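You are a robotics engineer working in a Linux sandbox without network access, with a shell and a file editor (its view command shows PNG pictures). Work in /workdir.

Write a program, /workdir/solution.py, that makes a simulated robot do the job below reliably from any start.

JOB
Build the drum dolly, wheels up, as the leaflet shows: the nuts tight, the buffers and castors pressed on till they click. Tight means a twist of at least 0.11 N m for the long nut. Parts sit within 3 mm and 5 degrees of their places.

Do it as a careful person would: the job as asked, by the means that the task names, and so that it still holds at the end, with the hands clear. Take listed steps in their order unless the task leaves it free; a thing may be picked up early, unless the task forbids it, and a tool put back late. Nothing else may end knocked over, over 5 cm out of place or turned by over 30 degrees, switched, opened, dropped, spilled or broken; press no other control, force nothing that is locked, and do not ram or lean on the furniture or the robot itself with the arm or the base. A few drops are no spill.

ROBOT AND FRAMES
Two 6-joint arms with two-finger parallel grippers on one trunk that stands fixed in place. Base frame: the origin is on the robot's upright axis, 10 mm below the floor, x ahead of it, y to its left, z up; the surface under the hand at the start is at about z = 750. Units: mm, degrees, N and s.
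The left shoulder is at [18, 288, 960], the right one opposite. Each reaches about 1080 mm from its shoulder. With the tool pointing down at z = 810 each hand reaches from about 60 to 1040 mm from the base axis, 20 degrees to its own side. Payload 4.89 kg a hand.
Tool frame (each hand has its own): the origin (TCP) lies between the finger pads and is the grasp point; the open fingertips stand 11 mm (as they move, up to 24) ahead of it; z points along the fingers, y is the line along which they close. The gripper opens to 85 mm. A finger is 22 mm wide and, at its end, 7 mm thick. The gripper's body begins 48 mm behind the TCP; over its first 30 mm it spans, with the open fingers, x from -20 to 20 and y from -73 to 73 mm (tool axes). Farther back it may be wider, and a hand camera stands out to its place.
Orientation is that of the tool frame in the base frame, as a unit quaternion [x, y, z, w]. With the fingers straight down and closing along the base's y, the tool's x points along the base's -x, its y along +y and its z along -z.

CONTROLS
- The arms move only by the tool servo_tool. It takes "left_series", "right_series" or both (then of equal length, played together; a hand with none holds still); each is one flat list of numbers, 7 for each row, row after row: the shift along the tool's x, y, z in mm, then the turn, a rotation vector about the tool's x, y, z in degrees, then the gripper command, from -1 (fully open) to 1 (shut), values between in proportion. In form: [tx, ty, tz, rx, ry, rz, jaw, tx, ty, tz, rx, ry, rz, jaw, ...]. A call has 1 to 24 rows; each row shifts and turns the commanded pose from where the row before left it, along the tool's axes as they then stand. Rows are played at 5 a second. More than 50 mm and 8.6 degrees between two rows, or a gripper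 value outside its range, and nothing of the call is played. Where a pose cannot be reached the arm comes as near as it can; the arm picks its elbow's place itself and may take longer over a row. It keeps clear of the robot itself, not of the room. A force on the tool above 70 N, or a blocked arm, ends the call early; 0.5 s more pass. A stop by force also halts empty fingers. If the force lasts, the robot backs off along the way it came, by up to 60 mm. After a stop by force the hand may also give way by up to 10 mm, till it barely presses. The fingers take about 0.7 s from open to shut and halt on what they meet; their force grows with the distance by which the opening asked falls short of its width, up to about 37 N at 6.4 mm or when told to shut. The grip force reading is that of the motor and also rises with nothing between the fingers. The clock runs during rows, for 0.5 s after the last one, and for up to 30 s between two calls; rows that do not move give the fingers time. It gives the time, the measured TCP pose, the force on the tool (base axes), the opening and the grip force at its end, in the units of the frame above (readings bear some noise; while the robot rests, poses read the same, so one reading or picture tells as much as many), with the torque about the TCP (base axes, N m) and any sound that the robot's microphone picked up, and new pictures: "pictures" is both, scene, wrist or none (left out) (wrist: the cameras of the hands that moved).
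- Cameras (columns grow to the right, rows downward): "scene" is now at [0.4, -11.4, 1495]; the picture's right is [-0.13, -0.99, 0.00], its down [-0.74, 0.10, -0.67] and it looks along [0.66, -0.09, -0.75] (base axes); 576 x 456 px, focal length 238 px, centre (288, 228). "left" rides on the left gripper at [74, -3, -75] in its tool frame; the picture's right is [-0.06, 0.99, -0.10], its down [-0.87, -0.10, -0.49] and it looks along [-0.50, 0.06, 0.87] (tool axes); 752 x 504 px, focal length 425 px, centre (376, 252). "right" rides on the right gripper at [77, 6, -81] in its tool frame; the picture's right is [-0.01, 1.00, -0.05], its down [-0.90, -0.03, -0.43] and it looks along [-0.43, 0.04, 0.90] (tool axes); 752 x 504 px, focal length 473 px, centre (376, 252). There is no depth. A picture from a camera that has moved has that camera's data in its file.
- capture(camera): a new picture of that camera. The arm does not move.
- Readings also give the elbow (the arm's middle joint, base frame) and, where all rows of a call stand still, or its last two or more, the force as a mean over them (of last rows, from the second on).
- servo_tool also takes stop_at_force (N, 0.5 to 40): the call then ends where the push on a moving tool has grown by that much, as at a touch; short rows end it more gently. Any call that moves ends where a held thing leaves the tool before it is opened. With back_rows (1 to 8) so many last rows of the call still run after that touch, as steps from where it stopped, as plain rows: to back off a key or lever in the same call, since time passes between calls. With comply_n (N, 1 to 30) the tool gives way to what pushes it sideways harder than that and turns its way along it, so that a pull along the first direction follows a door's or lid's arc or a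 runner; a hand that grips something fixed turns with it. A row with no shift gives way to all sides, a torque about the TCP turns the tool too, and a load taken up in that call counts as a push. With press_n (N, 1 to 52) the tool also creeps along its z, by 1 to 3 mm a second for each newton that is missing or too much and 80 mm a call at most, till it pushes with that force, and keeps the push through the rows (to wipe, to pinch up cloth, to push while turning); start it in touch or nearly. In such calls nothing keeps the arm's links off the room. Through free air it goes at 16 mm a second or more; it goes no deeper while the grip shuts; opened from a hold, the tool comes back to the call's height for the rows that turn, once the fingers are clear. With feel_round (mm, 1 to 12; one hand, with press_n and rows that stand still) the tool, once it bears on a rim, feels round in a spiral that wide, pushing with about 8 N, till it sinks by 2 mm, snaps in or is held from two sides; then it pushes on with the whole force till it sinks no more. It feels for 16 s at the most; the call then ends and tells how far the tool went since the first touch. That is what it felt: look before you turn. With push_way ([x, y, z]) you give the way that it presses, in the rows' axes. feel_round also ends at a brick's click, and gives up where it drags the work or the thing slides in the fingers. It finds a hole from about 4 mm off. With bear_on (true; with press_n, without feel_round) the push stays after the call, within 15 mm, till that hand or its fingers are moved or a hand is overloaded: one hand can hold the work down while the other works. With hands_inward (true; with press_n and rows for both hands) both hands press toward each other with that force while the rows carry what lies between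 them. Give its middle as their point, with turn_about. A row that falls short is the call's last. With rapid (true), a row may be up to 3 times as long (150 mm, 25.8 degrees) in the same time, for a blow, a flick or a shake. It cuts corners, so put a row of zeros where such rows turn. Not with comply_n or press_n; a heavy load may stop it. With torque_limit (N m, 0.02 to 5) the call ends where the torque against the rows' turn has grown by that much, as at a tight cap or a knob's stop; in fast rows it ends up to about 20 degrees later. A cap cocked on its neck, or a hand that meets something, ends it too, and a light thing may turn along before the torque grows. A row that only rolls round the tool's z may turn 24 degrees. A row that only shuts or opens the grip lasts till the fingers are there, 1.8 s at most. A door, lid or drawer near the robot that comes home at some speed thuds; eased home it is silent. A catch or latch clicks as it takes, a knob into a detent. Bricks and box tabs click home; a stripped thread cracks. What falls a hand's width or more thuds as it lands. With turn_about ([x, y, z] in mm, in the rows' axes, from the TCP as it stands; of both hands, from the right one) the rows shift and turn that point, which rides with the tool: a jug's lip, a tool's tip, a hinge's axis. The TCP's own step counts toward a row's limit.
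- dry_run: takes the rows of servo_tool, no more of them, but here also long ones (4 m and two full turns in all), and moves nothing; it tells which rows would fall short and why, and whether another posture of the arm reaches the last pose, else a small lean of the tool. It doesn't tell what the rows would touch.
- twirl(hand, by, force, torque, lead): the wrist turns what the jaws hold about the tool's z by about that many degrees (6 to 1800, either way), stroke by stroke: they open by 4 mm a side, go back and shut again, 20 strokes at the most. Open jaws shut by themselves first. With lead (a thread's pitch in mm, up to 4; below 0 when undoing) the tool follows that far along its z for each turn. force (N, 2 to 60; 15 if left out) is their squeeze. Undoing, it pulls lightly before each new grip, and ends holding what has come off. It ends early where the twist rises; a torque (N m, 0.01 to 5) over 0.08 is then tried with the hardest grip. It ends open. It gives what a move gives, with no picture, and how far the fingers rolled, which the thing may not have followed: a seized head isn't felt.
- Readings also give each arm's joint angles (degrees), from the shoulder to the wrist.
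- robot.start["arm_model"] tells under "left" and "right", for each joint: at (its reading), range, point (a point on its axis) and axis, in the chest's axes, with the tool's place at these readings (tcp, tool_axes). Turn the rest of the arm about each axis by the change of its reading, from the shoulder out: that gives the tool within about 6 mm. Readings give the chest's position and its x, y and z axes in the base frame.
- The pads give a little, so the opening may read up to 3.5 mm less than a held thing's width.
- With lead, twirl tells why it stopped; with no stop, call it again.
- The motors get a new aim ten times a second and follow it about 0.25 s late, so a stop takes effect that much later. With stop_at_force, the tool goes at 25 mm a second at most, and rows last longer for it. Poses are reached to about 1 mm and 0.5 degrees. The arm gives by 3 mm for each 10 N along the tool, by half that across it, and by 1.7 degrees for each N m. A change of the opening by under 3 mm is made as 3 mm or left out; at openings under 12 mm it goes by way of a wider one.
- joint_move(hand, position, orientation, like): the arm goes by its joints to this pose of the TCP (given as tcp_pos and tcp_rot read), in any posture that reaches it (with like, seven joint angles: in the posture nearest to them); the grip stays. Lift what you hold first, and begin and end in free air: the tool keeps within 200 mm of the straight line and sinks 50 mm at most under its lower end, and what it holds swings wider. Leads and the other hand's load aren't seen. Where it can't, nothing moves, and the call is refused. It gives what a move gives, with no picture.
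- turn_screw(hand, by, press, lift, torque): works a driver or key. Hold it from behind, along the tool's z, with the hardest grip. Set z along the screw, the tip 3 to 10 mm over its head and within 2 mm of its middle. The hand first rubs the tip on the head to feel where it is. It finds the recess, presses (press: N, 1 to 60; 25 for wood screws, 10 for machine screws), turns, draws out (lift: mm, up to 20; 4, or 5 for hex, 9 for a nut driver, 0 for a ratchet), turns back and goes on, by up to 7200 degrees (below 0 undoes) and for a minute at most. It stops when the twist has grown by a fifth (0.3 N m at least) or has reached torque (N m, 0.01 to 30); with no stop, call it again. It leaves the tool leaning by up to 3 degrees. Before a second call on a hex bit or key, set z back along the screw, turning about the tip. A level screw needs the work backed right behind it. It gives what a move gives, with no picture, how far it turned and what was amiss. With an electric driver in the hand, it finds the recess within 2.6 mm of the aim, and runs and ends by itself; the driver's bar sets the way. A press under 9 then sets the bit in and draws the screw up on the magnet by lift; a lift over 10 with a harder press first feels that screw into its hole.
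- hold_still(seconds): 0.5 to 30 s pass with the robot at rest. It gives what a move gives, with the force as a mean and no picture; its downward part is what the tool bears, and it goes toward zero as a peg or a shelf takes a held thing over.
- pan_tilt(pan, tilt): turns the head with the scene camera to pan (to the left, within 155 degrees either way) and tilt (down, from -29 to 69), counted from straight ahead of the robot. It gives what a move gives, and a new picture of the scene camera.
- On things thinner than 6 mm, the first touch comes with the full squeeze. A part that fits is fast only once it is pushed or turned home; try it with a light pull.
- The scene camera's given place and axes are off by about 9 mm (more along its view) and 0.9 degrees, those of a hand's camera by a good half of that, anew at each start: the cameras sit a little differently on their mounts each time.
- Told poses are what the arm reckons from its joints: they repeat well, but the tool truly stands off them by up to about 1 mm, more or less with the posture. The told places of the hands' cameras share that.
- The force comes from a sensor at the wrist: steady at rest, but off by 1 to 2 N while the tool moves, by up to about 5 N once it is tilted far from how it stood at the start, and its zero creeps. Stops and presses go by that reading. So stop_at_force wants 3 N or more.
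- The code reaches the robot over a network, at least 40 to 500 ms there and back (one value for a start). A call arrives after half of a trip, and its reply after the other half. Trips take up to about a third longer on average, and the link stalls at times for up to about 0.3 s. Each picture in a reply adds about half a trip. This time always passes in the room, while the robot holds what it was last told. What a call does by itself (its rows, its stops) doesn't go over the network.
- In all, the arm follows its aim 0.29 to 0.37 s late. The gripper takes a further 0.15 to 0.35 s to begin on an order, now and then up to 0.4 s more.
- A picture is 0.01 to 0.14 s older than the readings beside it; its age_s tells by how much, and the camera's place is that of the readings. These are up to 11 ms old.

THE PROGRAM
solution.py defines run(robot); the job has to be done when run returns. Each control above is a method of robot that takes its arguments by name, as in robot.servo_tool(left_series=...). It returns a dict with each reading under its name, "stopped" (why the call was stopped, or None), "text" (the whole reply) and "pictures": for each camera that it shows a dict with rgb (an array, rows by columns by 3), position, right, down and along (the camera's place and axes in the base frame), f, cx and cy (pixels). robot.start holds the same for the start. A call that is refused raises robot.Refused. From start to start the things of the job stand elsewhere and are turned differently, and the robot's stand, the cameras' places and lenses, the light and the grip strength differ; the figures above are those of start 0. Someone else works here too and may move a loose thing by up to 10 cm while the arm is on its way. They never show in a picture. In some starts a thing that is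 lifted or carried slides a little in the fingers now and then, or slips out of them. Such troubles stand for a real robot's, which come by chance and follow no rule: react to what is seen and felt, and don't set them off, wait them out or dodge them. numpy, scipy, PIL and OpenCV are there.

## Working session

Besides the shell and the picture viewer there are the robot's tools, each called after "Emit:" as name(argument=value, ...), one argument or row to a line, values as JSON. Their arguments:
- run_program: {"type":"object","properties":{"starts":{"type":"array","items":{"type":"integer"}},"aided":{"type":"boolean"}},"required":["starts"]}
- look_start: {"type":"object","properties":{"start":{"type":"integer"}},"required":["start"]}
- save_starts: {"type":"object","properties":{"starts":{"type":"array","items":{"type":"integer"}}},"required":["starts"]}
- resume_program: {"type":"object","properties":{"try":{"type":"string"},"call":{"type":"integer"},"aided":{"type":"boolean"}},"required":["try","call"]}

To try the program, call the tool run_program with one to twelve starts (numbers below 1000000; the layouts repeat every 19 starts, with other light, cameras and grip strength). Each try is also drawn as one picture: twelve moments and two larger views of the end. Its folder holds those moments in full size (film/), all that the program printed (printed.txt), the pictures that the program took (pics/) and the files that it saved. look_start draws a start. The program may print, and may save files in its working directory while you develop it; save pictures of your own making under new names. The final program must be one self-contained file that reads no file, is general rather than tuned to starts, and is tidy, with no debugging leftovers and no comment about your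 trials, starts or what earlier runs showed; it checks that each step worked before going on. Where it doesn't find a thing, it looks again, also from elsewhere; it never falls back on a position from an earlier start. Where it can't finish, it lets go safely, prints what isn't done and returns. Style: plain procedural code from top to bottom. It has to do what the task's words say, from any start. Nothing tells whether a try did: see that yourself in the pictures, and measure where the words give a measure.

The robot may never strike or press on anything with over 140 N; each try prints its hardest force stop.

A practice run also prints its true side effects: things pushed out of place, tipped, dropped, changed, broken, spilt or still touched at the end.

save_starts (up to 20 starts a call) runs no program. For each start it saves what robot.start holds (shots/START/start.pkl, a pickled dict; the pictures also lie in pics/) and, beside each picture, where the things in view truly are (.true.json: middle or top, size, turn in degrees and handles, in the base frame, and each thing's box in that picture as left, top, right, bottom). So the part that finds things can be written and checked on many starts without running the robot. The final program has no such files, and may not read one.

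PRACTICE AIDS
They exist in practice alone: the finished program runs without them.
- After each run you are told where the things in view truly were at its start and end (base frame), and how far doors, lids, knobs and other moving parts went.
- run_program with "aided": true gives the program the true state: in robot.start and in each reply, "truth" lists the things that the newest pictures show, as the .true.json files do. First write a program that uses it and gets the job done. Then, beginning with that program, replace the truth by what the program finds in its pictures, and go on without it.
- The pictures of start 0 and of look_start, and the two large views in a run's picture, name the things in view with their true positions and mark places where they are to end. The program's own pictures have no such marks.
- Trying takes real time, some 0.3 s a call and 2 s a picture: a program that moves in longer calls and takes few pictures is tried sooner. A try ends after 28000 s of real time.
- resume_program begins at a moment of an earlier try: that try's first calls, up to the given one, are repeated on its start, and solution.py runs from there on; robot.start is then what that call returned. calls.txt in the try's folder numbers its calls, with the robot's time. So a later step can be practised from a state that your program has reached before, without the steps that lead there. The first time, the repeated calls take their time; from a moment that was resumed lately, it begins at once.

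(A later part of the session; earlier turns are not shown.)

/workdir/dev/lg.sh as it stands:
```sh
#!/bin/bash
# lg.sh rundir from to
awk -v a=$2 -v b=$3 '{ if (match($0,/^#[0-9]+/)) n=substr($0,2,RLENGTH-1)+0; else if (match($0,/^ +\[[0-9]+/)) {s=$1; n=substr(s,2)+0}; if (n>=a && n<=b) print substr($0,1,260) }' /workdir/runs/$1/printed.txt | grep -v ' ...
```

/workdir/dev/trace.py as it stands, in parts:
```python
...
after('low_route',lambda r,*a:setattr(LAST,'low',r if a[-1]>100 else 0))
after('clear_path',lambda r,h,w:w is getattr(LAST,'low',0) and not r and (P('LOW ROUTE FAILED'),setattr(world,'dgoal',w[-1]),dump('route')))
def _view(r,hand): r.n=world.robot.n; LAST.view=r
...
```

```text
                                                                                                                                                                                                                                                                                                                                                                                                                                                                                                                                                                                                                                                                                                                                                                                                                                                                                                                                                                                                                                                                                                                                                                                                                                                                                                                                                                                                                                                                                                                                                                                                                                                                                                                                                              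                                                                                                                                                                                                                                                                                                                                                                                                                                                                                                                                                                                                                                                                                                                                                                                                 
#763 t2154 END troubles 0 real 3132

start 103: the program ran to its end; ended at 2970 s after 1047 calls; force stops 0; side effects: none; picture: runs/022_start103/film.png
truly, at the start (base frame, mm): dolly pan middle [712.0, 12.0, 772.0], turned -89.0 degrees; dolly leg middle [633.0, 186.0, 753.0], turned 13.0 degrees; thick washer middle [827.0, 361.0, 759.0], turned -99.0 degrees; dolly leg middle [675.0, 255.0, 753.0], turned 4.0 degrees; thick washer middle [823.0, 307.0, 759.0], turned 88.0 degrees; dolly leg middle [672.0, 343.0, 753.0], turned 121.0 degrees; thick washer middle [810.0, 251.0, 759.0], turned 85.0 degrees; dolly leg middle [880.0, 455.0, 753.0], turned 150.0 degrees; thick washer middle [800.0, 202.0, 759.0], turned -82.0 degrees; long nut middle [631.0, -398.0, 749.0], turned -88.0 degrees; swivel castor middle [565.0, -394.0, 754.0], turned 128.0 degrees; round buffer middle [1038.0, 285.0, 751.0], turned -77.0 degrees; long nut middle [713.0, 415.0, 749.0], turned -172.0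 degrees; swivel castor middle [659.0, -184.0, 754.0], turned -98.0 degrees; round buffer middle [672.0, -302.0, 751.0], turned -16.0 degrees; long nut middle [995.0, 230.0, 749.0], turned 24.0 degrees
truly, at the end (base frame, mm): dolly pan middle [711.0, 13.0, 772.0], turned -89.0 degrees; dolly leg middle [772.0, -47.0, 782.0], turned -45.0 degrees; thick washer middle [658.0, 65.0, 788.0], turned -85.0 degrees; dolly leg middle [771.0, 72.0, 782.0], turned 45.0 degrees; thick washer middle [658.0, -41.0, 788.0], turned 114.0 degrees; dolly leg middle [651.0, 71.0, 782.0], turned 136.0 degrees; thick washer middle [764.0, 66.0, 788.0], turned 103.0 degrees; dolly leg middle [652.0, -47.0, 782.0], turned -134.0 degrees; thick washer middle [765.0, -41.0, 788.0], turned -67.0 degrees; long nut middle [763.0, 66.0, 804.0], turned 155.0 degrees; swivel castor middle [806.0, 108.0, 812.0], turned 44.0 degrees; round buffer middle [583.0, 11.0, 781.0], turned -75.0 degrees; long nut middle [658.0, -41.0, 804.0], turned 16.0 degrees; swivel castor middle [808.0, -82.0, 812.0], turned -44.0 degrees; round buffer middle [838.0, 14.0, 781.0], turned 45.0 degrees; long nut middle [657.0, 65.0, 804.0], turned -14.0 degrees
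                                                                                                                                                                                                                                                                                                                                                                                                                                                                                                                                                                                                                                                                                                                                                                                                                                                                                                                                                                                                                                                                                                                                                                                                                                                                                                                                                                                                                                                                                                                                                                                                                                                                                                                                                                                                                                                                                                                                                                                                                                                                                                                                                                                                                                                                                                                                                                                                                                                                                                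                                                              
#1047 t2970 END troubles 3 real 4706

start 104: the program ran to its end; ended at 2175 s after 863 calls; force stops 0; side effects: none; picture: runs/022_start104/film.png
truly, at the start (base frame, mm): dolly pan middle [632.0, 60.0, 763.0], turned -72.0 degrees; dolly leg middle [564.0, 275.0, 744.0], turned 2.0 degrees; thick washer middle [715.0, 432.0, 750.0], turned 95.0 degrees; dolly leg middle [578.0, 322.0, 744.0], turned 178.0 degrees; thick washer middle [725.0, 375.0, 750.0], turned 115.0 degrees; dolly leg middle [614.0, 373.0, 744.0], turned -6.0 degrees; thick washer middle [742.0, 320.0, 750.0], turned 103.0 degrees; dolly leg middle [490.0, 454.0, 744.0], turned -86.0 degrees; thick washer middle [751.0, 261.0, 750.0], turned -82.0 degrees; long nut middle [827.0, 426.0, 740.0], turned -126.0 degrees; swivel castor middle [906.0, -308.0, 745.0], turned 52.0 degrees; round buffer middle [576.0, 472.0, 742.0], turned -71.0 degrees; long nut middle [576.0, -321.0, 740.0], turned 18.0 degrees; swivel castor middle [655.0, -327.0, 745.0], turned -41.0 degrees; round buffer middle [571.0, -189.0, 742.0], turned -149.0 degrees; long nut middle [920.0, 344.0, 740.0], turned -132.0 degrees
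truly, at the end (base frame, mm): dolly pan middle [631.0, 61.0, 763.0], turned -72.0 degrees; dolly leg middle [710.0, 21.0, 774.0], turned -27.0 degrees; dolly leg middle [593.0, -18.0, 774.0], turned -116.0 degrees; thick washer middle [596.0, -9.0, 780.0], turned 88.0 degrees; dolly leg middle [554.0, 99.0, 774.0], turned 153.0 degrees; dolly leg middle [672.0, 139.0, 774.0], turned 63.0 degrees; thick washer middle [701.0, 26.0, 780.0], turned -109.0 degrees; swivel castor middle [756.0, -2.0, 805.0], turned -27.0 degrees; round buffer middle [507.0, 19.0, 772.0], turned -51.0 degrees; long nut middle [701.0, 26.0, 796.0], turned -28.0 degrees; swivel castor middle [570.0, -65.0, 805.0], turned -117.0 degrees; round buffer middle [590.0, 185.0, 772.0], turned -102.0 degrees; long nut middle [562.0, 95.0, 796.0], turned 11.0 degrees; swivel castor middle [508.0, 122.0, 805.0], turned 153.0 degrees; round buffer middle [673.0, -64.0, 772.0], turned 106.0 degrees; long nut middle [597.0, -8.0, 796.0], turned -168.0 degrees
                                                                                                                                                                                                                                                                                                                                                                                                                                                                                                                                                                                                                                                                                                                                                                                                                                                                                                                                                                                                                                                                                                                                                                                                                                                                                                                                                                                                             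                                                                                                                                                                                                                                                                                                                                                                                                                                                                                                                                                                                                                                                                                                                                                                                                                                                                                                                                                                                                                                                                                                                                                  
#863 t2175 END troubles 1 real 3264

start 105: the program ran to its end; ended at 2053 s after 765 calls; force stops 0; side effects: none; picture: runs/022_start105/film.png
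truly, at the start (base frame, mm): dolly pan middle [584.0, 77.0, 775.0], turned -83.0 degrees; dolly leg middle [511.0, 255.0, 756.0], turned 18.0 degrees; thick washer middle [600.0, 472.0, 762.0], turned 93.0 degrees; dolly leg middle [421.0, 336.0, 756.0], turned -83.0 degrees; thick washer middle [610.0, 410.0, 762.0], turned -91.0 degrees; dolly leg middle [735.0, 452.0, 756.0], turned -20.0 degrees; thick washer middle [616.0, 347.0, 762.0], turned -86.0 degrees; dolly leg middle [449.0, 460.0, 756.0], turned 172.0 degrees; thick washer middle [621.0, 285.0, 762.0], turned 97.0 degrees; long nut middle [683.0, 361.0, 753.0], turned 158.0 degrees; swivel castor middle [873.0, -169.0, 757.0], turned -64.0 degrees; round buffer middle [523.0, -239.0, 754.0], turned -28.0 degrees; long nut middle [544.0, 467.0, 753.0], turned -137.0 degrees; swivel castor middle [676.0, -307.0, 757.0], turned 164.0 degrees; round buffer middle [501.0, -352.0, 754.0], turned -153.0 degrees; long nut middle [789.0, 373.0, 753.0], turned 48.0 degrees
truly, at the end (base frame, mm): dolly pan middle [583.0, 78.0, 775.0], turned -83.0 degrees; dolly leg middle [636.0, 145.0, 786.0], turned 52.0 degrees; thick washer middle [524.0, 125.0, 791.0], turned 86.0 degrees; dolly leg middle [651.0, 26.0, 786.0], turned -38.0 degrees; thick washer middle [537.0, 18.0, 791.0], turned -99.0 degrees; dolly leg middle [517.0, 130.0, 786.0], turned 142.0 degrees; thick washer middle [630.0, 138.0, 791.0], turned -94.0 degrees; dolly leg middle [532.0, 11.0, 786.0], turned -128.0 degrees; thick washer middle [643.0, 32.0, 791.0], turned 89.0 degrees; long nut middle [537.0, 18.0, 808.0], turned -87.0 degrees; swivel castor middle [691.0, -5.0, 816.0], turned -37.0 degrees; round buffer middle [567.0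, 205.0, 784.0], turned -22.0 degrees; long nut middle [643.0, 32.0, 808.0], turned -26.0 degrees; swivel castor middle [501.0, -29.0, 816.0], turned -127.0 degrees; round buffer middle [599.0, -49.0, 784.0], turned -146.0 degrees; long nut middle [630.0, 138.0, 808.0], turned -111.0 degrees
                                                                                                                                                                                                                                                                                                                                                                                                                                                                                                                                                                                                                                                                                                                                                                                                                                                                                                                                                                                                                                                                                                                                                                                                                                                                                                                                                                                                                                                                                                                                                                                                                                                                                                                                                                                                                                                                                                                                                                                                                                                                                                                                                                                           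                                                                                                                                                                                                                                                                                                                                                                    
#765 t2053 END troubles 0 real 3062

start 106: the program ran to its end; ended at 2037 s after 769 calls; force stops 0; side effects: none; picture: runs/022_start106/film.png
truly, at the start (base frame, mm): dolly pan middle [685.0, 8.0, 772.0], turned -81.0 degrees; dolly leg middle [621.0, 196.0, 753.0], turned 171.0 degrees; thick washer middle [766.0, 374.0, 760.0], turned -95.0 degrees; dolly leg middle [652.0, 256.0, 753.0], turned 179.0 degrees; thick washer middle [764.0, 315.0, 760.0], turned -71.0 degrees; dolly leg middle [657.0, 317.0, 753.0], turned -16.0 degrees; thick washer middle [756.0, 258.0, 760.0], turned 61.0 degrees; dolly leg middle [591.0, 387.0, 753.0], turned 25.0 degrees; thick washer middle [756.0, 210.0, 760.0], turned 110.0 degrees; long nut middle [685.0, 388.0, 749.0], turned 76.0 degrees; swivel castor middle [739.0, -213.0, 754.0], turned -49.0 degrees; round buffer middle [819.0, 216.0, 751.0], turned 55.0 degrees; long nut middle [859.0, 312.0, 749.0], turned 10.0 degrees; swivel castor middle [915.0, -326.0, 754.0], turned -128.0 degrees; round buffer middle [562.0, -194.0, 751.0], turned -161.0 degrees; long nut middle [623.0, -397.0, 749.0], turned -169.0 degrees
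truly, at the end (base frame, mm): dolly pan middle [684.0, 8.0, 772.0], turned -82.0 degrees; dolly leg middle [634.0, -61.0, 783.0], turned -126.0 degrees; thick washer middle [623.0, 54.0, 788.0], turned -106.0 degrees; dolly leg middle [616.0, 60.0, 783.0], turned 143.0 degrees; thick washer middle [639.0, -53.0, 788.0], turned -73.0 degrees; dolly leg middle [737.0, 78.0, 783.0], turned 53.0 degrees; thick washer middle [730.0, 70.0, 788.0], turned 63.0 degrees; dolly leg middle [754.0, -43.0, 783.0], turned -37.0 degrees; thick washer middle [746.0, -37.0, 788.0], turned 106.0 degrees; long nut middle [730.0, 70.0, 805.0], turned 76.0 degrees; swivel castor middle [604.0, -103.0, 813.0], turned -127.0 degrees; round buffer middle [704.0, -121.0, 781.0], turned 92.0 degrees; long nut middle [639.0, -53.0, 805.0], turned -63.0 degrees; swivel castor middle [575.0, 90.0, 813.0], turned 144.0 degrees; round buffer middle [813.0, 28.0, 781.0], turned -91.0 degrees; long nut middle [623.0, 54.0, 805.0], turned -97.0 degrees
                                                                                                                                                                                                                                                                                                                                                                                                                                                                                                                                                                                                                                                                                                                                                                                                                                                                                                                                                                                                                                                                                                                                                                                                                                                                                                                                                                                                               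                                                                                                                                                                                                                                                                                                                                                                                                                                                                                                                                                                                                                                                                                                                                                                                                                                                                                                                                                                                                                                                                                                                                                
#769 t2037 END troubles 0 real 3098

start 107: the program ran to its end; ended at 2164 s after 800 calls; force stops 0; side effects: none; picture: runs/022_start107/film.png
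truly, at the start (base frame, mm): dolly pan middle [740.0, 59.0, 777.0], turned -110.0 degrees; dolly leg middle [622.0, 397.0, 759.0], turned 76.0 degrees; thick washer middle [820.0, 408.0, 766.0], turned -85.0 degrees; dolly leg middle [681.0, 244.0, 759.0], turned -170.0 degrees; thick washer middle [814.0, 356.0, 766.0], turned -92.0 degrees; dolly leg middle [714.0, 348.0, 759.0], turned 14.0 degrees; thick washer middle [816.0, 299.0, 766.0], turned 90.0 degrees; dolly leg middle [721.0, 417.0, 759.0], turned -12.0 degrees; thick washer middle [807.0, 245.0, 766.0], turned -101.0 degrees; long nut middle [598.0, -268.0, 755.0], turned -75.0 degrees; swivel castor middle [912.0, -238.0, 760.0], turned 29.0 degrees; round buffer middle [974.0, 282.0, 757.0], turned 137.0 degrees; long nut middle [638.0, -178.0, 755.0], turned 90.0 degrees; swivel castor middle [898.0, -314.0, 760.0], turned -117.0 degrees; round buffer middle [872.0, 195.0, 757.0], turned 54.0 degrees; long nut middle [747.0, -266.0, 755.0], turned 64.0 degrees
truly, at the end (base frame, mm): dolly pan middle [740.0, 60.0, 777.0], turned -110.0 degrees; dolly leg middle [816.0, 96.0, 787.0], turned 25.0 degrees; thick washer middle [710.0, 127.0, 793.0], turned -88.0 degrees; dolly leg middle [666.0, 25.0, 787.0], turned -154.0 degrees; dolly leg middle [776.0, -15.0, 787.0], turned -65.0 degrees; thick washer middle [807.0, 91.0, 793.0], turned 84.0 degrees; dolly leg middle [706.0, 135.0, 787.0], turned 115.0 degrees; thick washer middle [772.0, -6.0, 793.0], turned -105.0 degrees; long nut middle [807.0, 92.0, 809.0], turned 176.0 degrees; swivel castor middle [860.0, 116.0, 817.0], turned 25.0 degrees; round buffer middle [623.0, 103.0, 786.0], turned 149.0 degrees; long nut middle [709.0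, 127.0, 809.0], turned 178.0 degrees; swivel castor middle [685.0, 180.0, 817.0], turned 114.0 degrees; round buffer middle [698.0, -57.0, 786.0], turned 37.0 degrees; long nut middle [771.0, -6.0, 809.0], turned -163.0 degrees; swivel castor middle [622.0, 4.0, 817.0], turned -155.0 degrees
                                                                                                                                                                                                                                                                                                                                                                                                                                                                                                                                                                                                                                                                                                                                                                                                                                                                                                                                                                                                                                                                                                                                                                                                                                                                                                                                                                                                                                                                                                                                                                                                                                                                                                                                                                                                                                                                                                                                                                                                                                                                                                                                                                                          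                                                                                                                                                                                                                                                                                                                                                                     
#800 t2164 END troubles 0 real 3180

start 108: the program ran to its end; ended at 2469 s after 831 calls; force stops 0; side effects: none; picture: runs/022_start108/film.png
truly, at the start (base frame, mm): dolly pan middle [697.0, 63.0, 766.0], turned -81.0 degrees; dolly leg middle [576.0, 259.0, 748.0], turned -172.0 degrees; thick washer middle [726.0, 445.0, 754.0], turned 97.0 degrees; dolly leg middle [622.0, 320.0, 748.0], turned 15.0 degrees; thick washer middle [733.0, 391.0, 754.0], turned 97.0 degrees; dolly leg middle [617.0, 385.0, 748.0], turned 3.0 degrees; thick washer middle [740.0, 337.0, 754.0], turned 97.0 degrees; dolly leg middle [627.0, 447.0, 748.0], turned 16.0 degrees; thick washer middle [747.0, 283.0, 754.0], turned 97.0 degrees; long nut middle [937.0, 435.0, 750.0], turned 91.0 degrees; swivel castor middle [829.0, -368.0, 749.0], turned 55.0 degrees; round buffer middle [649.0, -154.0, 747.0], turned 125.0 degrees; long nut middle [815.0, 268.0, 745.0], turned -142.0 degrees; swivel castor middle [740.0, -184.0, 749.0], turned 96.0 degrees; round buffer middle [580.0, -245.0, 747.0], turned -170.0 degrees; long nut middle [865.0, 372.0, 745.0], turned -91.0 degrees
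truly, at the end (base frame, mm): dolly pan middle [697.0, 62.0, 766.0], turned -81.0 degrees; dolly leg middle [651.0, -2.0, 776.0], turned -126.0 degrees; dolly leg middle [762.0, 16.0, 776.0], turned -36.0 degrees; dolly leg middle [745.0, 126.0, 776.0], turned 53.0 degrees; thick washer middle [739.0, 119.0, 781.0], turned 95.0 degrees; dolly leg middle [634.0, 109.0, 776.0], turned 144.0 degrees; thick washer middle [754.0, 20.0, 781.0], turned 92.0 degrees; long nut middle [739.0, 119.0, 796.0], turned -136.0 degrees; swivel castor middle [624.0, -40.0, 804.0], turned -126.0 degrees; round buffer middle [679.0, 180.0, 774.0], turned 169.0 degrees; long nut middle [656.0, 5.0, 796.0], turned -105.0 degrees; swivel castor middle [773.0, 164.0, 804.0], turned 54.0 degrees; round buffer middle [815.0, 81.0, 774.0], turned -132.0 degrees; long nut middle [640.0, 104.0, 796.0], turned -105.0 degrees; swivel castor middle [596.0, 137.0, 804.0], turned 143.0 degrees; round buffer middle [716.0, -55.0, 774.0], turned 15.0 degrees
                                                                                                                                                                                                                                                                                                                                                                                                                                                                                                                                                                                                                                                                                                                                                                                                                                                                                                                                                                                                                                                                                                                                                                                                                                                                                                                                                                                                           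                                                                                                                                                                                                                                                                                                                                                                                                                                                                                                                                                                                                                                                                                                                                                                                                                                                                                                                                                                                                                                                                                                                                                    
#831 t2469 END troubles 1 real 3651

start 109: the program ran to its end; ended at 2813 s after 1084 calls; force stops 0; side effects: none; picture: runs/022_start109/film.png
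truly, at the start (base frame, mm): dolly pan middle [715.0, -77.0, 765.0], turned -82.0 degrees; dolly leg middle [693.0, 132.0, 747.0], turned 10.0 degrees; thick washer middle [775.0, 321.0, 752.0], turned -62.0 degrees; dolly leg middle [652.0, 189.0, 747.0], turned 169.0 degrees; thick washer middle [777.0, 259.0, 752.0], turned -82.0 degrees; dolly leg middle [564.0, 158.0, 747.0], turned -94.0 degrees; thick washer middle [783.0, 203.0, 752.0], turned 120.0 degrees; dolly leg middle [619.0, 341.0, 747.0], turned 162.0 degrees; thick washer middle [790.0, 140.0, 752.0], turned -83.0 degrees; long nut middle [917.0, 223.0, 743.0], turned -156.0 degrees; round buffer middle [736.0, -285.0, 745.0], turned -172.0 degrees; long nut middle [648.0, -259.0, 743.0], turned -102.0 degrees; swivel castor middle [663.0, -453.0, 748.0], turned -85.0 degrees; round buffer middle [750.0, -392.0, 745.0], turned 96.0 degrees; long nut middle [702.0, -368.0, 743.0], turned -110.0 degrees; round buffer middle [963.0, 289.0, 745.0], turned 165.0 degrees
truly, at the end (base frame, mm): dolly pan middle [715.0, -76.0, 765.0], turned -82.0 degrees; dolly leg middle [765.0, -11.0, 775.0], turned 52.0 degrees; thick washer middle [671.0, -134.0, 780.0], turned -73.0 degrees; dolly leg middle [666.0, -141.0, 775.0], turned -127.0 degrees; thick washer middle [773.0, -121.0, 780.0], turned -90.0 degrees; dolly leg middle [780.0, -127.0, 775.0], turned -37.0 degrees; dolly leg middle [650.0, -27.0, 775.0], turned 143.0 degrees; long nut middle [657.0, -32.0, 796.0], turned -61.0 degrees; swivel castor middle [612.0, 3.0, 804.0], turned 143.0 degrees; round buffer middle [837.0, -60.0, 774.0], turned -137.0 degrees; swivel castor middle [636.0, -180.0, 804.0], turned -127.0 degrees; round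 buffer middle [699.0, 46.0, 774.0], turned 132.0 degrees; long nut middle [773.0, -121.0, 796.0], turned 89.0 degrees; swivel castor middle [795.0, 27.0, 804.0], turned 53.0 degrees; round buffer middle [731.0, -199.0, 774.0], turned -132.0 degrees; long nut middle [671.0, -134.0, 796.0], turned -34.0 degrees
                                                                                                                                                                                                                                                                                                                                                                                                                                                                                                                                                                                                                                                                                                                                                                                                                                                                                                                                                                                                                                                                                                                                                                                                                                                                                                                                                                                                                                                                                                                                                                                                                                                                                                                                                                                                                                                                                                                                                                                                                                                                                                                                                                        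                                                                                                                                                                                                                                                                                                                                                                                      
#1084 t2813 END troubles 4 real 3916

start 110: the program ran to its end; ended at 2163 s after 759 calls; force stops 0; side effects: none; picture: runs/022_start110/film.png
truly, at the start (base frame, mm): dolly pan middle [637.0, -17.0, 771.0], turned -106.0 degrees; dolly leg middle [581.0, 180.0, 752.0], turned -9.0 degrees; thick washer middle [673.0, 360.0, 757.0], turned -66.0 degrees; dolly leg middle [560.0, 234.0, 752.0], turned 175.0 degrees; thick washer middle [685.0, 299.0, 757.0], turned 100.0 degrees; dolly leg middle [559.0, 289.0, 752.0], turned -176.0 degrees; thick washer middle [700.0, 241.0, 757.0], turned -73.0 degrees; dolly leg middle [524.0, 374.0, 752.0], turned 148.0 degrees; thick washer middle [721.0, 183.0, 757.0], turned -81.0 degrees; long nut middle [655.0, -430.0, 748.0], turned -40.0 degrees; swivel castor middle [697.0, -244.0, 753.0], turned 146.0 degrees; round buffer middle [560.0, -419.0, 750.0], turned -143.0 degrees; long nut middle [867.0, 324.0, 748.0], turned 172.0 degrees; swivel castor middle [596.0, -257.0, 753.0], turned -75.0 degrees; round buffer middle [755.0, 346.0, 750.0], turned -56.0 degrees; long nut middle [867.0, 202.0, 748.0], turned 170.0 degrees
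truly, at the end (base frame, mm): dolly pan middle [636.0, -14.0, 771.0], turned -106.0 degrees; dolly leg middle [711.0, 27.0, 781.0], turned 29.0 degrees; thick washer middle [702.0, 23.0, 787.0], turned -67.0 degrees; dolly leg middle [563.0, -56.0, 781.0], turned -151.0 degrees; thick washer middle [600.0, 52.0, 787.0], turned 95.0 degrees; dolly leg middle [596.0, 60.0, 781.0], turned 119.0 degrees; thick washer middle [674.0, -81.0, 787.0], turned -70.0 degrees; dolly leg middle [677.0, -89.0, 781.0], turned -61.0 degrees; thick washer middle [570.0, -51.0, 787.0], turned -82.0 degrees; long nut middle [599.0, 52.0, 803.0], turned 50.0 degrees; swivel castor middle [702.0, -133.0, 811.0], turned -61.0 degrees; round buffer middle [671.0, 109.0, 780.0], turned -131.0 degrees; long nut middle [570.0, -51.0, 803.0], turned -129.0 degrees; swivel castor middle [519.0, -81.0, 811.0], turned -151.0 degrees; round buffer middle [759.0, -49.0, 780.0], turned -6.0 degrees; long nut middle [673.0, -80.0, 803.0], turned -73.0 degrees
                                                                                                                                                                                                                                                                                                                                                                                                                                                                                                                                                                                                                                                                                                                                                                                                                                                                                                                                                                                                                                                                                                                                                                                                                                                                                                                                                                                                         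                                                                                                                                                                                                                                                                                                                                                                                                                                                                                                                                                                                                                                                                                                                                                                                                                                                                                                                                                                                                                                                                                                                                                      
#759 t2163 END troubles 0 real 3165

start 111: the program ran to its end; ended at 2276 s after 766 calls; force stops 0; side effects: none; picture: runs/022_start111/film.png
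truly, at the start (base frame, mm): dolly pan middle [724.0, -37.0, 771.0], turned -86.0 degrees; dolly leg middle [645.0, 138.0, 753.0], turned 3.0 degrees; thick washer middle [743.0, 358.0, 758.0], turned 94.0 degrees; dolly leg middle [638.0, 209.0, 753.0], turned -164.0 degrees; thick washer middle [748.0, 296.0, 758.0], turned 94.0 degrees; dolly leg middle [819.0, 312.0, 753.0], turned 114.0 degrees; thick washer middle [753.0, 234.0, 758.0], turned 94.0 degrees; dolly leg middle [646.0, 319.0, 753.0], turned 10.0 degrees; thick washer middle [757.0, 172.0, 758.0], turned 94.0 degrees; long nut middle [944.0, 241.0, 749.0], turned -24.0 degrees; swivel castor middle [964.0, -314.0, 754.0], turned 146.0 degrees; round buffer middle [750.0, -232.0, 751.0], turned 166.0 degrees; long nut middle [902.0, 370.0, 749.0], turned -172.0 degrees; swivel castor middle [678.0, -473.0, 754.0], turned 115.0 degrees; round buffer middle [776.0, -448.0, 751.0], turned -130.0 degrees; long nut middle [592.0, 367.0, 749.0], turned -155.0 degrees
truly, at the end (base frame, mm): dolly pan middle [724.0, -37.0, 771.0], turned -86.0 degrees; dolly leg middle [787.0, -92.0, 781.0], turned -41.0 degrees; thick washer middle [668.0, 12.0, 787.0], turned 85.0 degrees; dolly leg middle [670.0, -100.0, 781.0], turned -131.0 degrees; thick washer middle [676.0, -93.0, 787.0], turned 85.0 degrees; dolly leg middle [661.0, 17.0, 781.0], turned 139.0 degrees; thick washer middle [772.0, 18.0, 787.0], turned 85.0 degrees; dolly leg middle [778.0, 26.0, 781.0], turned 49.0 degrees; thick washer middle [780.0, -86.0, 787.0], turned 85.0 degrees; long nut middle [675.0, -93.0, 803.0], turned 12.0 degrees; swivel castor middle [638.0, -137.0, 811.0], turned -130.0 degrees; round buffer middle [733.0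, -162.0, 780.0], turned -164.0 degrees; long nut middle [668.0, 12.0, 803.0], turned -79.0 degrees; swivel castor middle [624.0, 50.0, 811.0], turned 139.0 degrees; round buffer middle [598.0, -46.0, 780.0], turned -96.0 degrees; long nut middle [772.0, 19.0, 803.0], turned -50.0 degrees
                                                                                                                                                                                                                                                                                                                                                                                                                                                                                                                                                                                                                                                                                                                                                                                                                                                                                                                                                                                                                                                                                                                                                                                                                                                                                                                                                                                                                                                                                                                                                                                                                                                                                                                                                                                                                                                                                                                                                                                                                                                                                                                                                                                              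                                                                                                                                                                                                                                                                                                                                                                 
#766 t2276 END troubles 0 real 3496
```

```bash
cd /workdir; for d in runs/022_*; do echo == $d; grep -h "TROUBLE\|END\|Error\|NUDGE\|NONE\|LOW ROUTE\|dolly is\|Not done\|thud\|passed its limit" $d/printed.txt | sed "s/; the commanded pose is now the measured one//; s/'mount_one', 'advance', //" | cut -c1-200; done; grep -c "'snap'" runs/022_*/printed.txt | cut -d: -f2 | tr '\n' ' '
```

```text
== runs/022_start100
TypeError: <lambda>() takes 3 positional arguments but 4 were given
TypeError: <lambda>() takes 3 positional arguments but 4 were given
TypeError: <lambda>() takes 3 positional arguments but 4 were given
TypeError: <lambda>() takes 3 positional arguments but 4 were given
TypeError: <lambda>() takes 3 positional arguments but 4 were given
TypeError: <lambda>() takes 3 positional arguments but 4 were given
#293 t779 !!! TROUBLE the left hand was stopped: stopped in row 8 (left hand): the held thing left the tool last fit 0.75 ['thread_on', 'travel', 'go', 'move']
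TypeError: <lambda>() takes 3 positional arguments but 4 were given
TypeError: <lambda>() takes 3 positional arguments but 4 were given
TypeError: <lambda>() takes 3 positional arguments but 4 were given
TypeError: <lambda>() takes 3 positional arguments but 4 were given
TypeError: <lambda>() takes 3 positional arguments but 4 were given
TypeError: <lambda>() takes 3 positional arguments but 4 were given
#763 t2134 LOW ROUTE FAILED
TypeError: <lambda>() takes 3 positional arguments but 4 were given
The dolly is built.
#803 t2208 END troubles 1 real 3446
== runs/022_start101
TypeError: <lambda>() takes 3 positional arguments but 4 were given
TypeError: <lambda>() takes 3 positional arguments but 4 were given
TypeError: <lambda>() takes 3 positional arguments but 4 were given
TypeError: <lambda>() takes 3 positional arguments but 4 were given
TypeError: <lambda>() takes 3 positional arguments but 4 were given
TypeError: <lambda>() takes 3 positional arguments but 4 were given
TypeError: <lambda>() takes 3 positional arguments but 4 were given
TypeError: <lambda>() takes 3 positional arguments but 4 were given
TypeError: <lambda>() takes 3 positional arguments but 4 were given
TypeError: <lambda>() takes 3 positional arguments but 4 were given
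TypeError: <lambda>() takes 3 positional arguments but 4 were given
TypeError: <lambda>() takes 3 positional arguments but 4 were given
TypeError: <lambda>() takes 3 positional arguments but 4 were given
TypeError: <lambda>() takes 3 positional arguments but 4 were given
TypeError: <lambda>() takes 3 positional arguments but 4 were given
TypeError: <lambda>() takes 3 positional arguments but 4 were given
TypeError: <lambda>() takes 3 positional arguments but 4 were given
The dolly is built.
#804 t2297 END troubles 0 real 3634
== runs/022_start102
The dolly is built.
#763 t2154 END troubles 0 real 3132
== runs/022_start103
#83 t190 !!! TROUBLE a leg is no longer where it was last fit 0.06 ['pick', 'aim_again']
#180 t390 !!! TROUBLE the left hand was stopped: stopped in row 6 (left hand): the held thing left the tool last fit 0.85 ['thread_on', 'travel', 'go', 'move']
TypeError: <lambda>() takes 3 positional arguments but 4 were given
TypeError: <lambda>() takes 3 positional arguments but 4 were given
#797 t2375 !!! TROUBLE a castor does not sit where it should last fit 0.17 ['fasten', 'check_seat']
TypeError: <lambda>() takes 3 positional arguments but 4 were given
The dolly is built.
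#1047 t2970 END troubles 3 real 4706
== runs/022_start104
#298 t726 !!! TROUBLE a nut is no longer where it was last fit 0.07 ['pick', 'aim_again']
TypeError: <lambda>() takes 3 positional arguments but 4 were given
TypeError: <lambda>() takes 3 positional arguments but 4 were given
TypeError: <lambda>() takes 3 positional arguments but 4 were given
TypeError: <lambda>() takes 3 positional arguments but 4 were given
TypeError: <lambda>() takes 3 positional arguments but 4 were given
TypeError: <lambda>() takes 3 positional arguments but 4 were given
TypeError: <lambda>() takes 3 positional arguments but 4 were given
TypeError: <lambda>() takes 3 positional arguments but 4 were given
TypeError: <lambda>() takes 3 positional arguments but 4 were given
TypeError: <lambda>() takes 3 positional arguments but 4 were given
TypeError: <lambda>() takes 3 positional arguments but 4 were given
TypeError: <lambda>() takes 3 positional arguments but 4 were given
TypeError: <lambda>() takes 3 positional arguments but 4 were given
TypeError: <lambda>() takes 3 positional arguments but 4 were given
TypeError: <lambda>() takes 3 positional arguments but 4 were given
TypeError: <lambda>() takes 3 positional arguments but 4 were given
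TypeError: <lambda>() takes 3 positional arguments but 4 were given
TypeError: <lambda>() takes 3 positional arguments but 4 were given
TypeError: <lambda>() takes 3 positional arguments but 4 were given
#712 t1880 LOW ROUTE FAILED
TypeError: <lambda>() takes 3 positional arguments but 4 were given
TypeError: <lambda>() takes 3 positional arguments but 4 were given
TypeError: <lambda>() takes 3 positional arguments but 4 were given
TypeError: <lambda>() takes 3 positional arguments but 4 were given
TypeError: <lambda>() takes 3 positional arguments but 4 were given
TypeError: <lambda>() takes 3 positional arguments but 4 were given
TypeError: <lambda>() takes 3 positional arguments but 4 were given
The dolly is built.
#863 t2175 END troubles 1 real 3264
== runs/022_start105
TypeError: <lambda>() takes 3 positional arguments but 4 were given
TypeError: <lambda>() takes 3 positional arguments but 4 were given
TypeError: <lambda>() takes 3 positional arguments but 4 were given
TypeError: <lambda>() takes 3 positional arguments but 4 were given
TypeError: <lambda>() takes 3 positional arguments but 4 were given
TypeError: <lambda>() takes 3 positional arguments but 4 were given
TypeError: <lambda>() takes 3 positional arguments but 4 were given
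TypeError: <lambda>() takes 3 positional arguments but 4 were given
TypeError: <lambda>() takes 3 positional arguments but 4 were given
TypeError: <lambda>() takes 3 positional arguments but 4 were given
TypeError: <lambda>() takes 3 positional arguments but 4 were given
TypeError: <lambda>() takes 3 positional arguments but 4 were given
TypeError: <lambda>() takes 3 positional arguments but 4 were given
TypeError: <lambda>() takes 3 positional arguments but 4 were given
TypeError: <lambda>() takes 3 positional arguments but 4 were given
TypeError: <lambda>() takes 3 positional arguments but 4 were given
TypeError: <lambda>() takes 3 positional arguments but 4 were given
TypeError: <lambda>() takes 3 positional arguments but 4 were given
TypeError: <lambda>() takes 3 positional arguments but 4 were given
TypeError: <lambda>() takes 3 positional arguments but 4 were given
TypeError: <lambda>() takes 3 positional arguments but 4 were given
TypeError: <lambda>() takes 3 positional arguments but 4 were given
TypeError: <lambda>() takes 3 positional arguments but 4 were given
TypeError: <lambda>() takes 3 positional arguments but 4 were given
TypeError: <lambda>() takes 3 positional arguments but 4 were given
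TypeError: <lambda>() takes 3 positional arguments but 4 were given
TypeError: <lambda>() takes 3 positional arguments but 4 were given
TypeError: <lambda>() takes 3 positional arguments but 4 were given
TypeError: <lambda>() takes 3 positional arguments but 4 were given
TypeError: <lambda>() takes 3 positional arguments but 4 were given
TypeError: <lambda>() takes 3 positional arguments but 4 were given
The dolly is built.
#765 t2053 END troubles 0 real 3062
== runs/022_start106
TypeError: <lambda>() takes 3 positional arguments but 4 were given
TypeError: <lambda>() takes 3 positional arguments but 4 were given
TypeError: <lambda>() takes 3 positional arguments but 4 were given
TypeError: <lambda>() takes 3 positional arguments but 4 were given
TypeError: <lambda>() takes 3 positional arguments but 4 were given
TypeError: <lambda>() takes 3 positional arguments but 4 were given
TypeError: <lambda>() takes 3 positional arguments but 4 were given
TypeError: <lambda>() takes 3 positional arguments but 4 were given
TypeError: <lambda>() takes 3 positional arguments but 4 were given
TypeError: <lambda>() takes 3 positional arguments but 4 were given
The dolly is built.
#769 t2037 END troubles 0 real 3098
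== runs/022_start107
TypeError: <lambda>() takes 3 positional arguments but 4 were given
TypeError: <lambda>() takes 3 positional arguments but 4 were given
TypeError: <lambda>() takes 3 positional arguments but 4 were given
TypeError: <lambda>() takes 3 positional arguments but 4 were given
TypeError: <lambda>() takes 3 positional arguments but 4 were given
TypeError: <lambda>() takes 3 positional arguments but 4 were given
The dolly is built.
#800 t2164 END troubles 0 real 3180
== runs/022_start108
#251 t558 !!! TROUBLE a nut is no longer where it was last fit 0.07 ['pick', 'aim_again']
TypeError: <lambda>() takes 3 positional arguments but 4 were given
TypeError: <lambda>() takes 3 positional arguments but 4 were given
TypeError: <lambda>() takes 3 positional arguments but 4 were given
TypeError: <lambda>() takes 3 positional arguments but 4 were given
TypeError: <lambda>() takes 3 positional arguments but 4 were given
TypeError: <lambda>() takes 3 positional arguments but 4 were given
TypeError: <lambda>() takes 3 positional arguments but 4 were given
TypeError: <lambda>() takes 3 positional arguments but 4 were given
TypeError: <lambda>() takes 3 positional arguments but 4 were given
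TypeError: <lambda>() takes 3 positional arguments but 4 were given
TypeError: <lambda>() takes 3 positional arguments but 4 were given
TypeError: <lambda>() takes 3 positional arguments but 4 were given
TypeError: <lambda>() takes 3 positional arguments but 4 were given
TypeError: <lambda>() takes 3 positional arguments but 4 were given
TypeError: <lambda>() takes 3 positional arguments but 4 were given
TypeError: <lambda>() takes 3 positional arguments but 4 were given
TypeError: <lambda>() takes 3 positional arguments but 4 were given
TypeError: <lambda>() takes 3 positional arguments but 4 were given
The dolly is built.
#831 t2469 END troubles 1 real 3651
== runs/022_start109
TypeError: <lambda>() takes 3 positional arguments but 4 were given
TypeError: <lambda>() takes 3 positional arguments but 4 were given
TypeError: <lambda>() takes 3 positional arguments but 4 were given
TypeError: <lambda>() takes 3 positional arguments but 4 were given
TypeError: <lambda>() takes 3 positional arguments but 4 were given
TypeError: <lambda>() takes 3 positional arguments but 4 were given
TypeError: <lambda>() takes 3 positional arguments but 4 were given
TypeError: <lambda>() takes 3 positional arguments but 4 were given
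TypeError: <lambda>() takes 3 positional arguments but 4 were given
TypeError: <lambda>() takes 3 positional arguments but 4 were given
TypeError: <lambda>() takes 3 positional arguments but 4 were given
TypeError: <lambda>() takes 3 positional arguments but 4 were given
TypeError: <lambda>() takes 3 positional arguments but 4 were given
TypeError: <lambda>() takes 3 positional arguments but 4 were given
#553 t1690 !!! TROUBLE there is no clear way for the left hand last fit 0.76 ['thread_on', 'travel', 'go']
TypeError: <lambda>() takes 3 positional arguments but 4 were given
TypeError: <lambda>() takes 3 positional arguments but 4 were given
#628 t1848 !!! TROUBLE there is no clear way for the left hand last fit 0.82 ['thread_on', 'travel', 'go']
#694 t1983 NUDGE ('left', array([937.4, 314.8, 764.7]), array([ 22.6, -22.6,   0. ]))
#699 t1998 !!! TROUBLE a buffer could not be taken from where it lay last fit 0.76 ['mount_one', 'advance']
TypeError: <lambda>() takes 3 positional arguments but 4 were given
TypeError: <lambda>() takes 3 positional arguments but 4 were given
TypeError: <lambda>() takes 3 positional arguments but 4 were given
TypeError: <lambda>() takes 3 positional arguments but 4 were given
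TypeError: <lambda>() takes 3 positional arguments but 4 were given
TypeError: <lambda>() takes 3 positional arguments but 4 were given
TypeError: <lambda>() takes 3 positional arguments but 4 were given
TypeError: <lambda>() takes 3 positional arguments but 4 were given
#781 t2168 !!! TROUBLE a buffer no longer lies in the jaws as it was taken last fit 0.23 ['thread_on', 'measure_load']
TypeError: <lambda>() takes 3 positional arguments but 4 were given
#986 t2611 LOW ROUTE FAILED
TypeError: <lambda>() takes 3 positional arguments but 4 were given
The dolly is built.
#1084 t2813 END troubles 4 real 3916
== runs/022_start110
TypeError: <lambda>() takes 3 positional arguments but 4 were given
TypeError: <lambda>() takes 3 positional arguments but 4 were given
TypeError: <lambda>() takes 3 positional arguments but 4 were given
TypeError: <lambda>() takes 3 positional arguments but 4 were given
TypeError: <lambda>() takes 3 positional arguments but 4 were given
TypeError: <lambda>() takes 3 positional arguments but 4 were given
TypeError: <lambda>() takes 3 positional arguments but 4 were given
TypeError: <lambda>() takes 3 positional arguments but 4 were given
TypeError: <lambda>() takes 3 positional arguments but 4 were given
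TypeError: <lambda>() takes 3 positional arguments but 4 were given
TypeError: <lambda>() takes 3 positional arguments but 4 were given
TypeError: <lambda>() takes 3 positional arguments but 4 were given
TypeError: <lambda>() takes 3 positional arguments but 4 were given
TypeError: <lambda>() takes 3 positional arguments but 4 were given
TypeError: <lambda>() takes 3 positional arguments but 4 were given
TypeError: <lambda>() takes 3 positional arguments but 4 were given
TypeError: <lambda>() takes 3 positional arguments but 4 were given
TypeError: <lambda>() takes 3 positional arguments but 4 were given
TypeError: <lambda>() takes 3 positional arguments but 4 were given
TypeError: <lambda>() takes 3 positional arguments but 4 were given
TypeError: <lambda>() takes 3 positional arguments but 4 were given
TypeError: <lambda>() takes 3 positional arguments but 4 were given
TypeError: <lambda>() takes 3 positional arguments but 4 were given
TypeError: <lambda>() takes 3 positional arguments but 4 were given
TypeError: <lambda>() takes 3 positional arguments but 4 were given
TypeError: <lambda>() takes 3 positional arguments but 4 were given
The dolly is built.
#759 t2163 END troubles 0 real 3165
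== runs/022_start111
TypeError: <lambda>() takes 3 positional arguments but 4 were given
TypeError: <lambda>() takes 3 positional arguments but 4 were given
TypeError: <lambda>() takes 3 positional arguments but 4 were given
TypeError: <lambda>() takes 3 positional arguments but 4 were given
TypeError: <lambda>() takes 3 positional arguments but 4 were given
The dolly is built.
#766 t2276 END troubles 0 real 3496
8 8 8 8 8 8 8 8 8 8 8 8 
```

View /workdir/runs/022_start109/film.png

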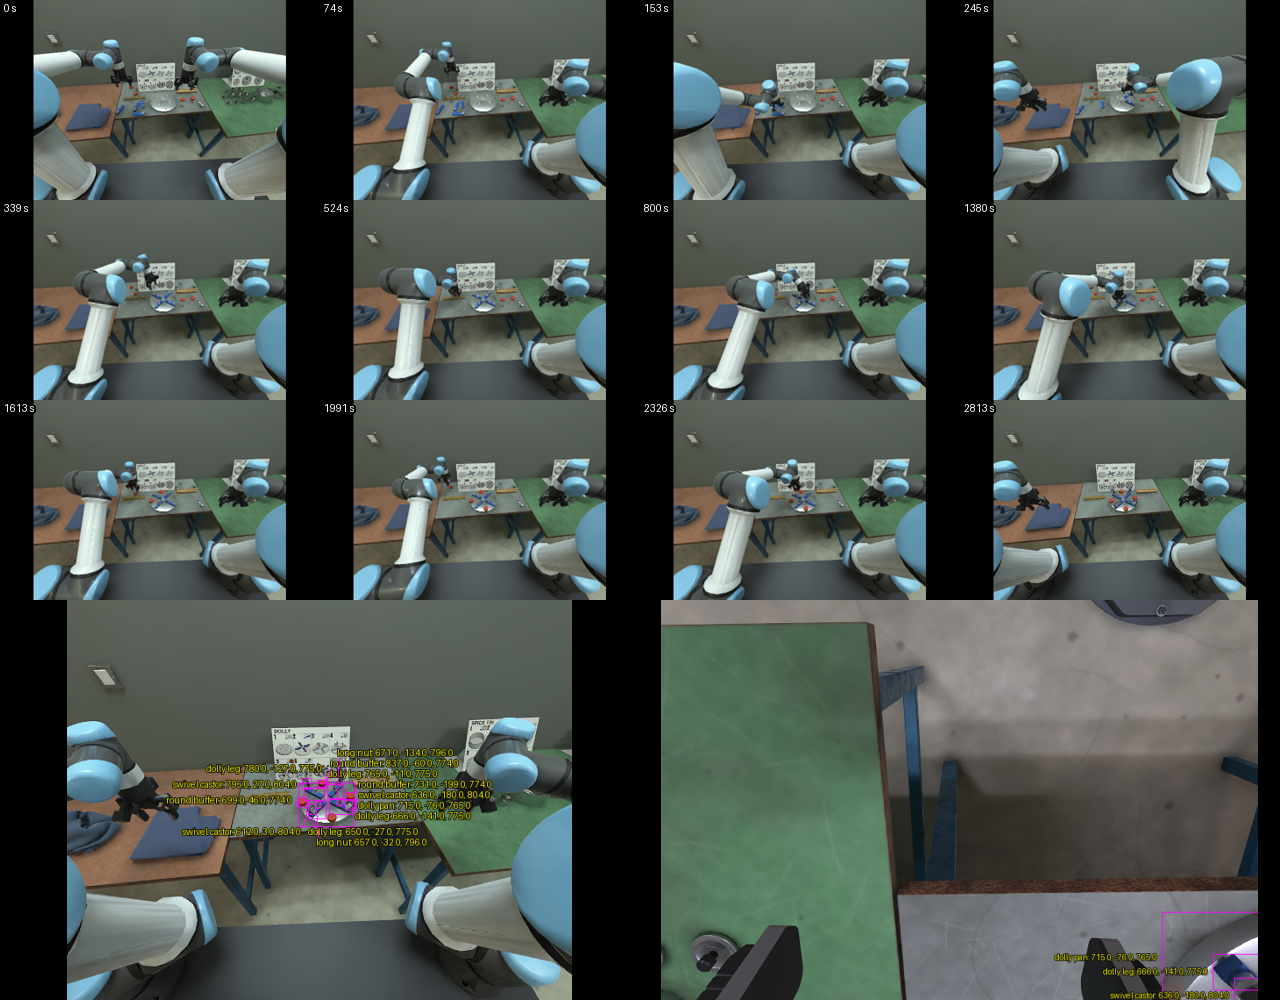

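```bash
cd /workdir; sed -i "s/after('clear_path',lambda r,h,w:/after('clear_path',lambda r,h,w,*a:/" dev/trace.py; dev/lg.sh 022_start103 755 885 | grep -v "Traceback\|TypeError\|File \|try: f\|\^\^" | cut -c1-200 | head -50
```

```text
#757 t2264 load w41.6 moved [ 0.7 -0.1  0.8] turn [ 0. -0.  0.] scores 0.38 0.47 by  castor [616.5 -81.4 853.6] yaw -134.7 tilt 0.3 
#757 t2264    refit True 0.68 0.68 1 pan [710.5  12.4 771.3] yaw 0.5 tilt 0.0 
#757 t2264    refit True 0.64 0.64 1 leg [651.5 -46.9 781.7] yaw -134.5 tilt 0.0 
#758 t2266 settle [625.8 -94.9 859.2] F[ 1.4 -3.2 -2.9] w41.6 off [ 0.1  0.  -0.1] [ 0.  -0.2  0.2]
#759 t2271 push 7 3.7s {} [625.9 -95.1 858. ] F[-0.8 -3.   6.6] w41.6
#761 t2277 push 7 3.5s {} [626.7 -95.3 857.8] F[-0.4 -3.4  6.1] w41.2
#763 t2283 push 7 3.5s {} [627.5 -93.4 857.9] F[-0.4 -3.7  6.3] w41.2
#765 t2289 push 7 3.5s {} [625.2 -92.9 857.6] F[ 0.9 -2.1  4.3] w41.2
#767 t2295 push 7 3.5s {} [623.9 -94.7 857.8] F[ 0.7 -2.2  6.2] w41.2
#769 t2301 push 7 3.5s {} [624.3 -96.3 858. ] F[-0.4 -2.3  6.1] w41.2
#771 t2307 push 7 3.5s {} [626.  -96.9 857.7] F[-2.2 -2.6  7.4] w41.2
#773 t2313 push 7 3.5s {} [630.4 -95.2 857.9] F[-0.7 -3.5  6.2] w41.2
#775 t2319 push 7 3.5s {} [629.2 -92.7 857.8] F[ 0.5 -4.   6. ] w41.2
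#777 t2325 push 7 3.5s {} [627.  -91.  857.4] F[ 1.7 -2.8  6.1] w41.2
#779 t2330 push 7 3.5s {} [624.4 -90.4 856.9] F[ 2.3 -2.5  6.1] w41.2
#781 t2336 push 7 3.4s {} [622.8 -93.4 857.6] F[ 0.7 -1.8  6.2] w41.2
#783 t2342 push 7 3.5s {} [622.  -94.5 857.3] F[-0.2 -2.1  6.4] w41.2
#785 t2348 push 7 3.4s {} [622.6 -97.3 857.5] F[ 0.3 -1.7  3.6] w41.2
#787 t2354 push 7 3.5s {} [624.8 -98.8 848.6] F[-0.4 -3.1  6.3] w41.2
#788 t2357 push 7 2.3s {} [624.9 -98.8 848.5] F[-0.5 -2.7  6. ] w41.2
      [789 servo_tool t=2363.6] {'stopped': 'stopped in row 12 (right hand): it sank and bears again, or is held from two sides; the commanded pose is now ', 'the right tool went since the first touch
#789 t2364 push 7 2.3s {'feel_round': 2} [625.4 -99.1 839.4] F[ 1.9 -2.3 -2. ] w41.2
#790 t2366 push 7 1.2s {} [625.5 -99.4 839.3] F[-0.8 -2.7  6.8] w41.2
#791 t2366 load w41.2 moved [ 1.9 -0.1  2. ] turn [-0.1  0.  -0.1] scores 0.21 0.40 by  castor [615.4 -85.3 814.5] yaw -134.5 tilt 2.2 
#797 t2375    refit True 0.71 0.71 2 pan [710.5  12.2 771.3] yaw 0.6 tilt 0.0 
#797 t2375    refit True 0.78 0.78 2 leg [651.7 -47.1 781.7] yaw -134.4 tilt 0.0 
#797 t2375 !!! TROUBLE a castor does not sit where it should last fit 0.17 ['mount_one', 'advance', 'fasten', 'check_seat']
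Setback: a castor does not sit where it should
#829 t2417    refit True 0.57 0.57 7 pan [711.1  11.8 771.3] yaw 0.5 tilt 0.0 
#864 t2539 stock {'leg': 0, 'washer': 0, 'nut': 0, 'buffer': 0, 'castor': 0} [('block', np.float64(0.81)), ('strip', np.float64(0.7))]
     castor [ 714. -401.  753.] 0.48 | castor [ 719. -196.  754.] 0.49 | castor [ 565. -395.  753.] 0.51 | castor [ 631. -121.  775.] 0.42 ASKEW
#868 t2574    refit True 0.54 0.55 2 castor [ 631.3 -121.   775.4] yaw 168.8 tilt 134.3 
#868 t2574    refit True 0.64 0.64 2 pan [710.6  11.8 771.3] yaw 0.4 tilt 0.0 
#868 t2574 inspect castor [ 631.3 -121.   775.4] yaw 168.8 tilt 134.3 
#868 t2574 plan right seat None yaw None cost 17.0 lean 20 width 41.6 [55.6 55.6] point in tool [-4.   0.  12.8]
#871 t2606    refit True 0.58 0.58 1 castor [ 631.1 -121.   775.4] yaw 169.0 tilt 134.3 
#874 t2612 grip [ 627.  -139.1  773. ] F[0.6 0.1 1.2] w41.6 wanted [ 627.1 -138.3  773. ] 41.6
      [877 servo_tool t=2621.1] {'stopped': 'stopped in row 9 (right hand): the force on the tool changed by as much as was asked; the commanded pose now l'}
#883 t2629    refit True 0.65 0.65 2 castor [ 601.9 -186.8  753.6] yaw 89.6 tilt 94.1 
#883 t2629 inspect castor [ 601.9 -186.8  753.6] yaw 89.6 tilt 94.1 
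#883 t2629 plan right seat 3 yaw 0 cost 14.6 lean 45 width 41.6 [55.6 55.6] point in tool [ 4.  -0.  15.8]
```

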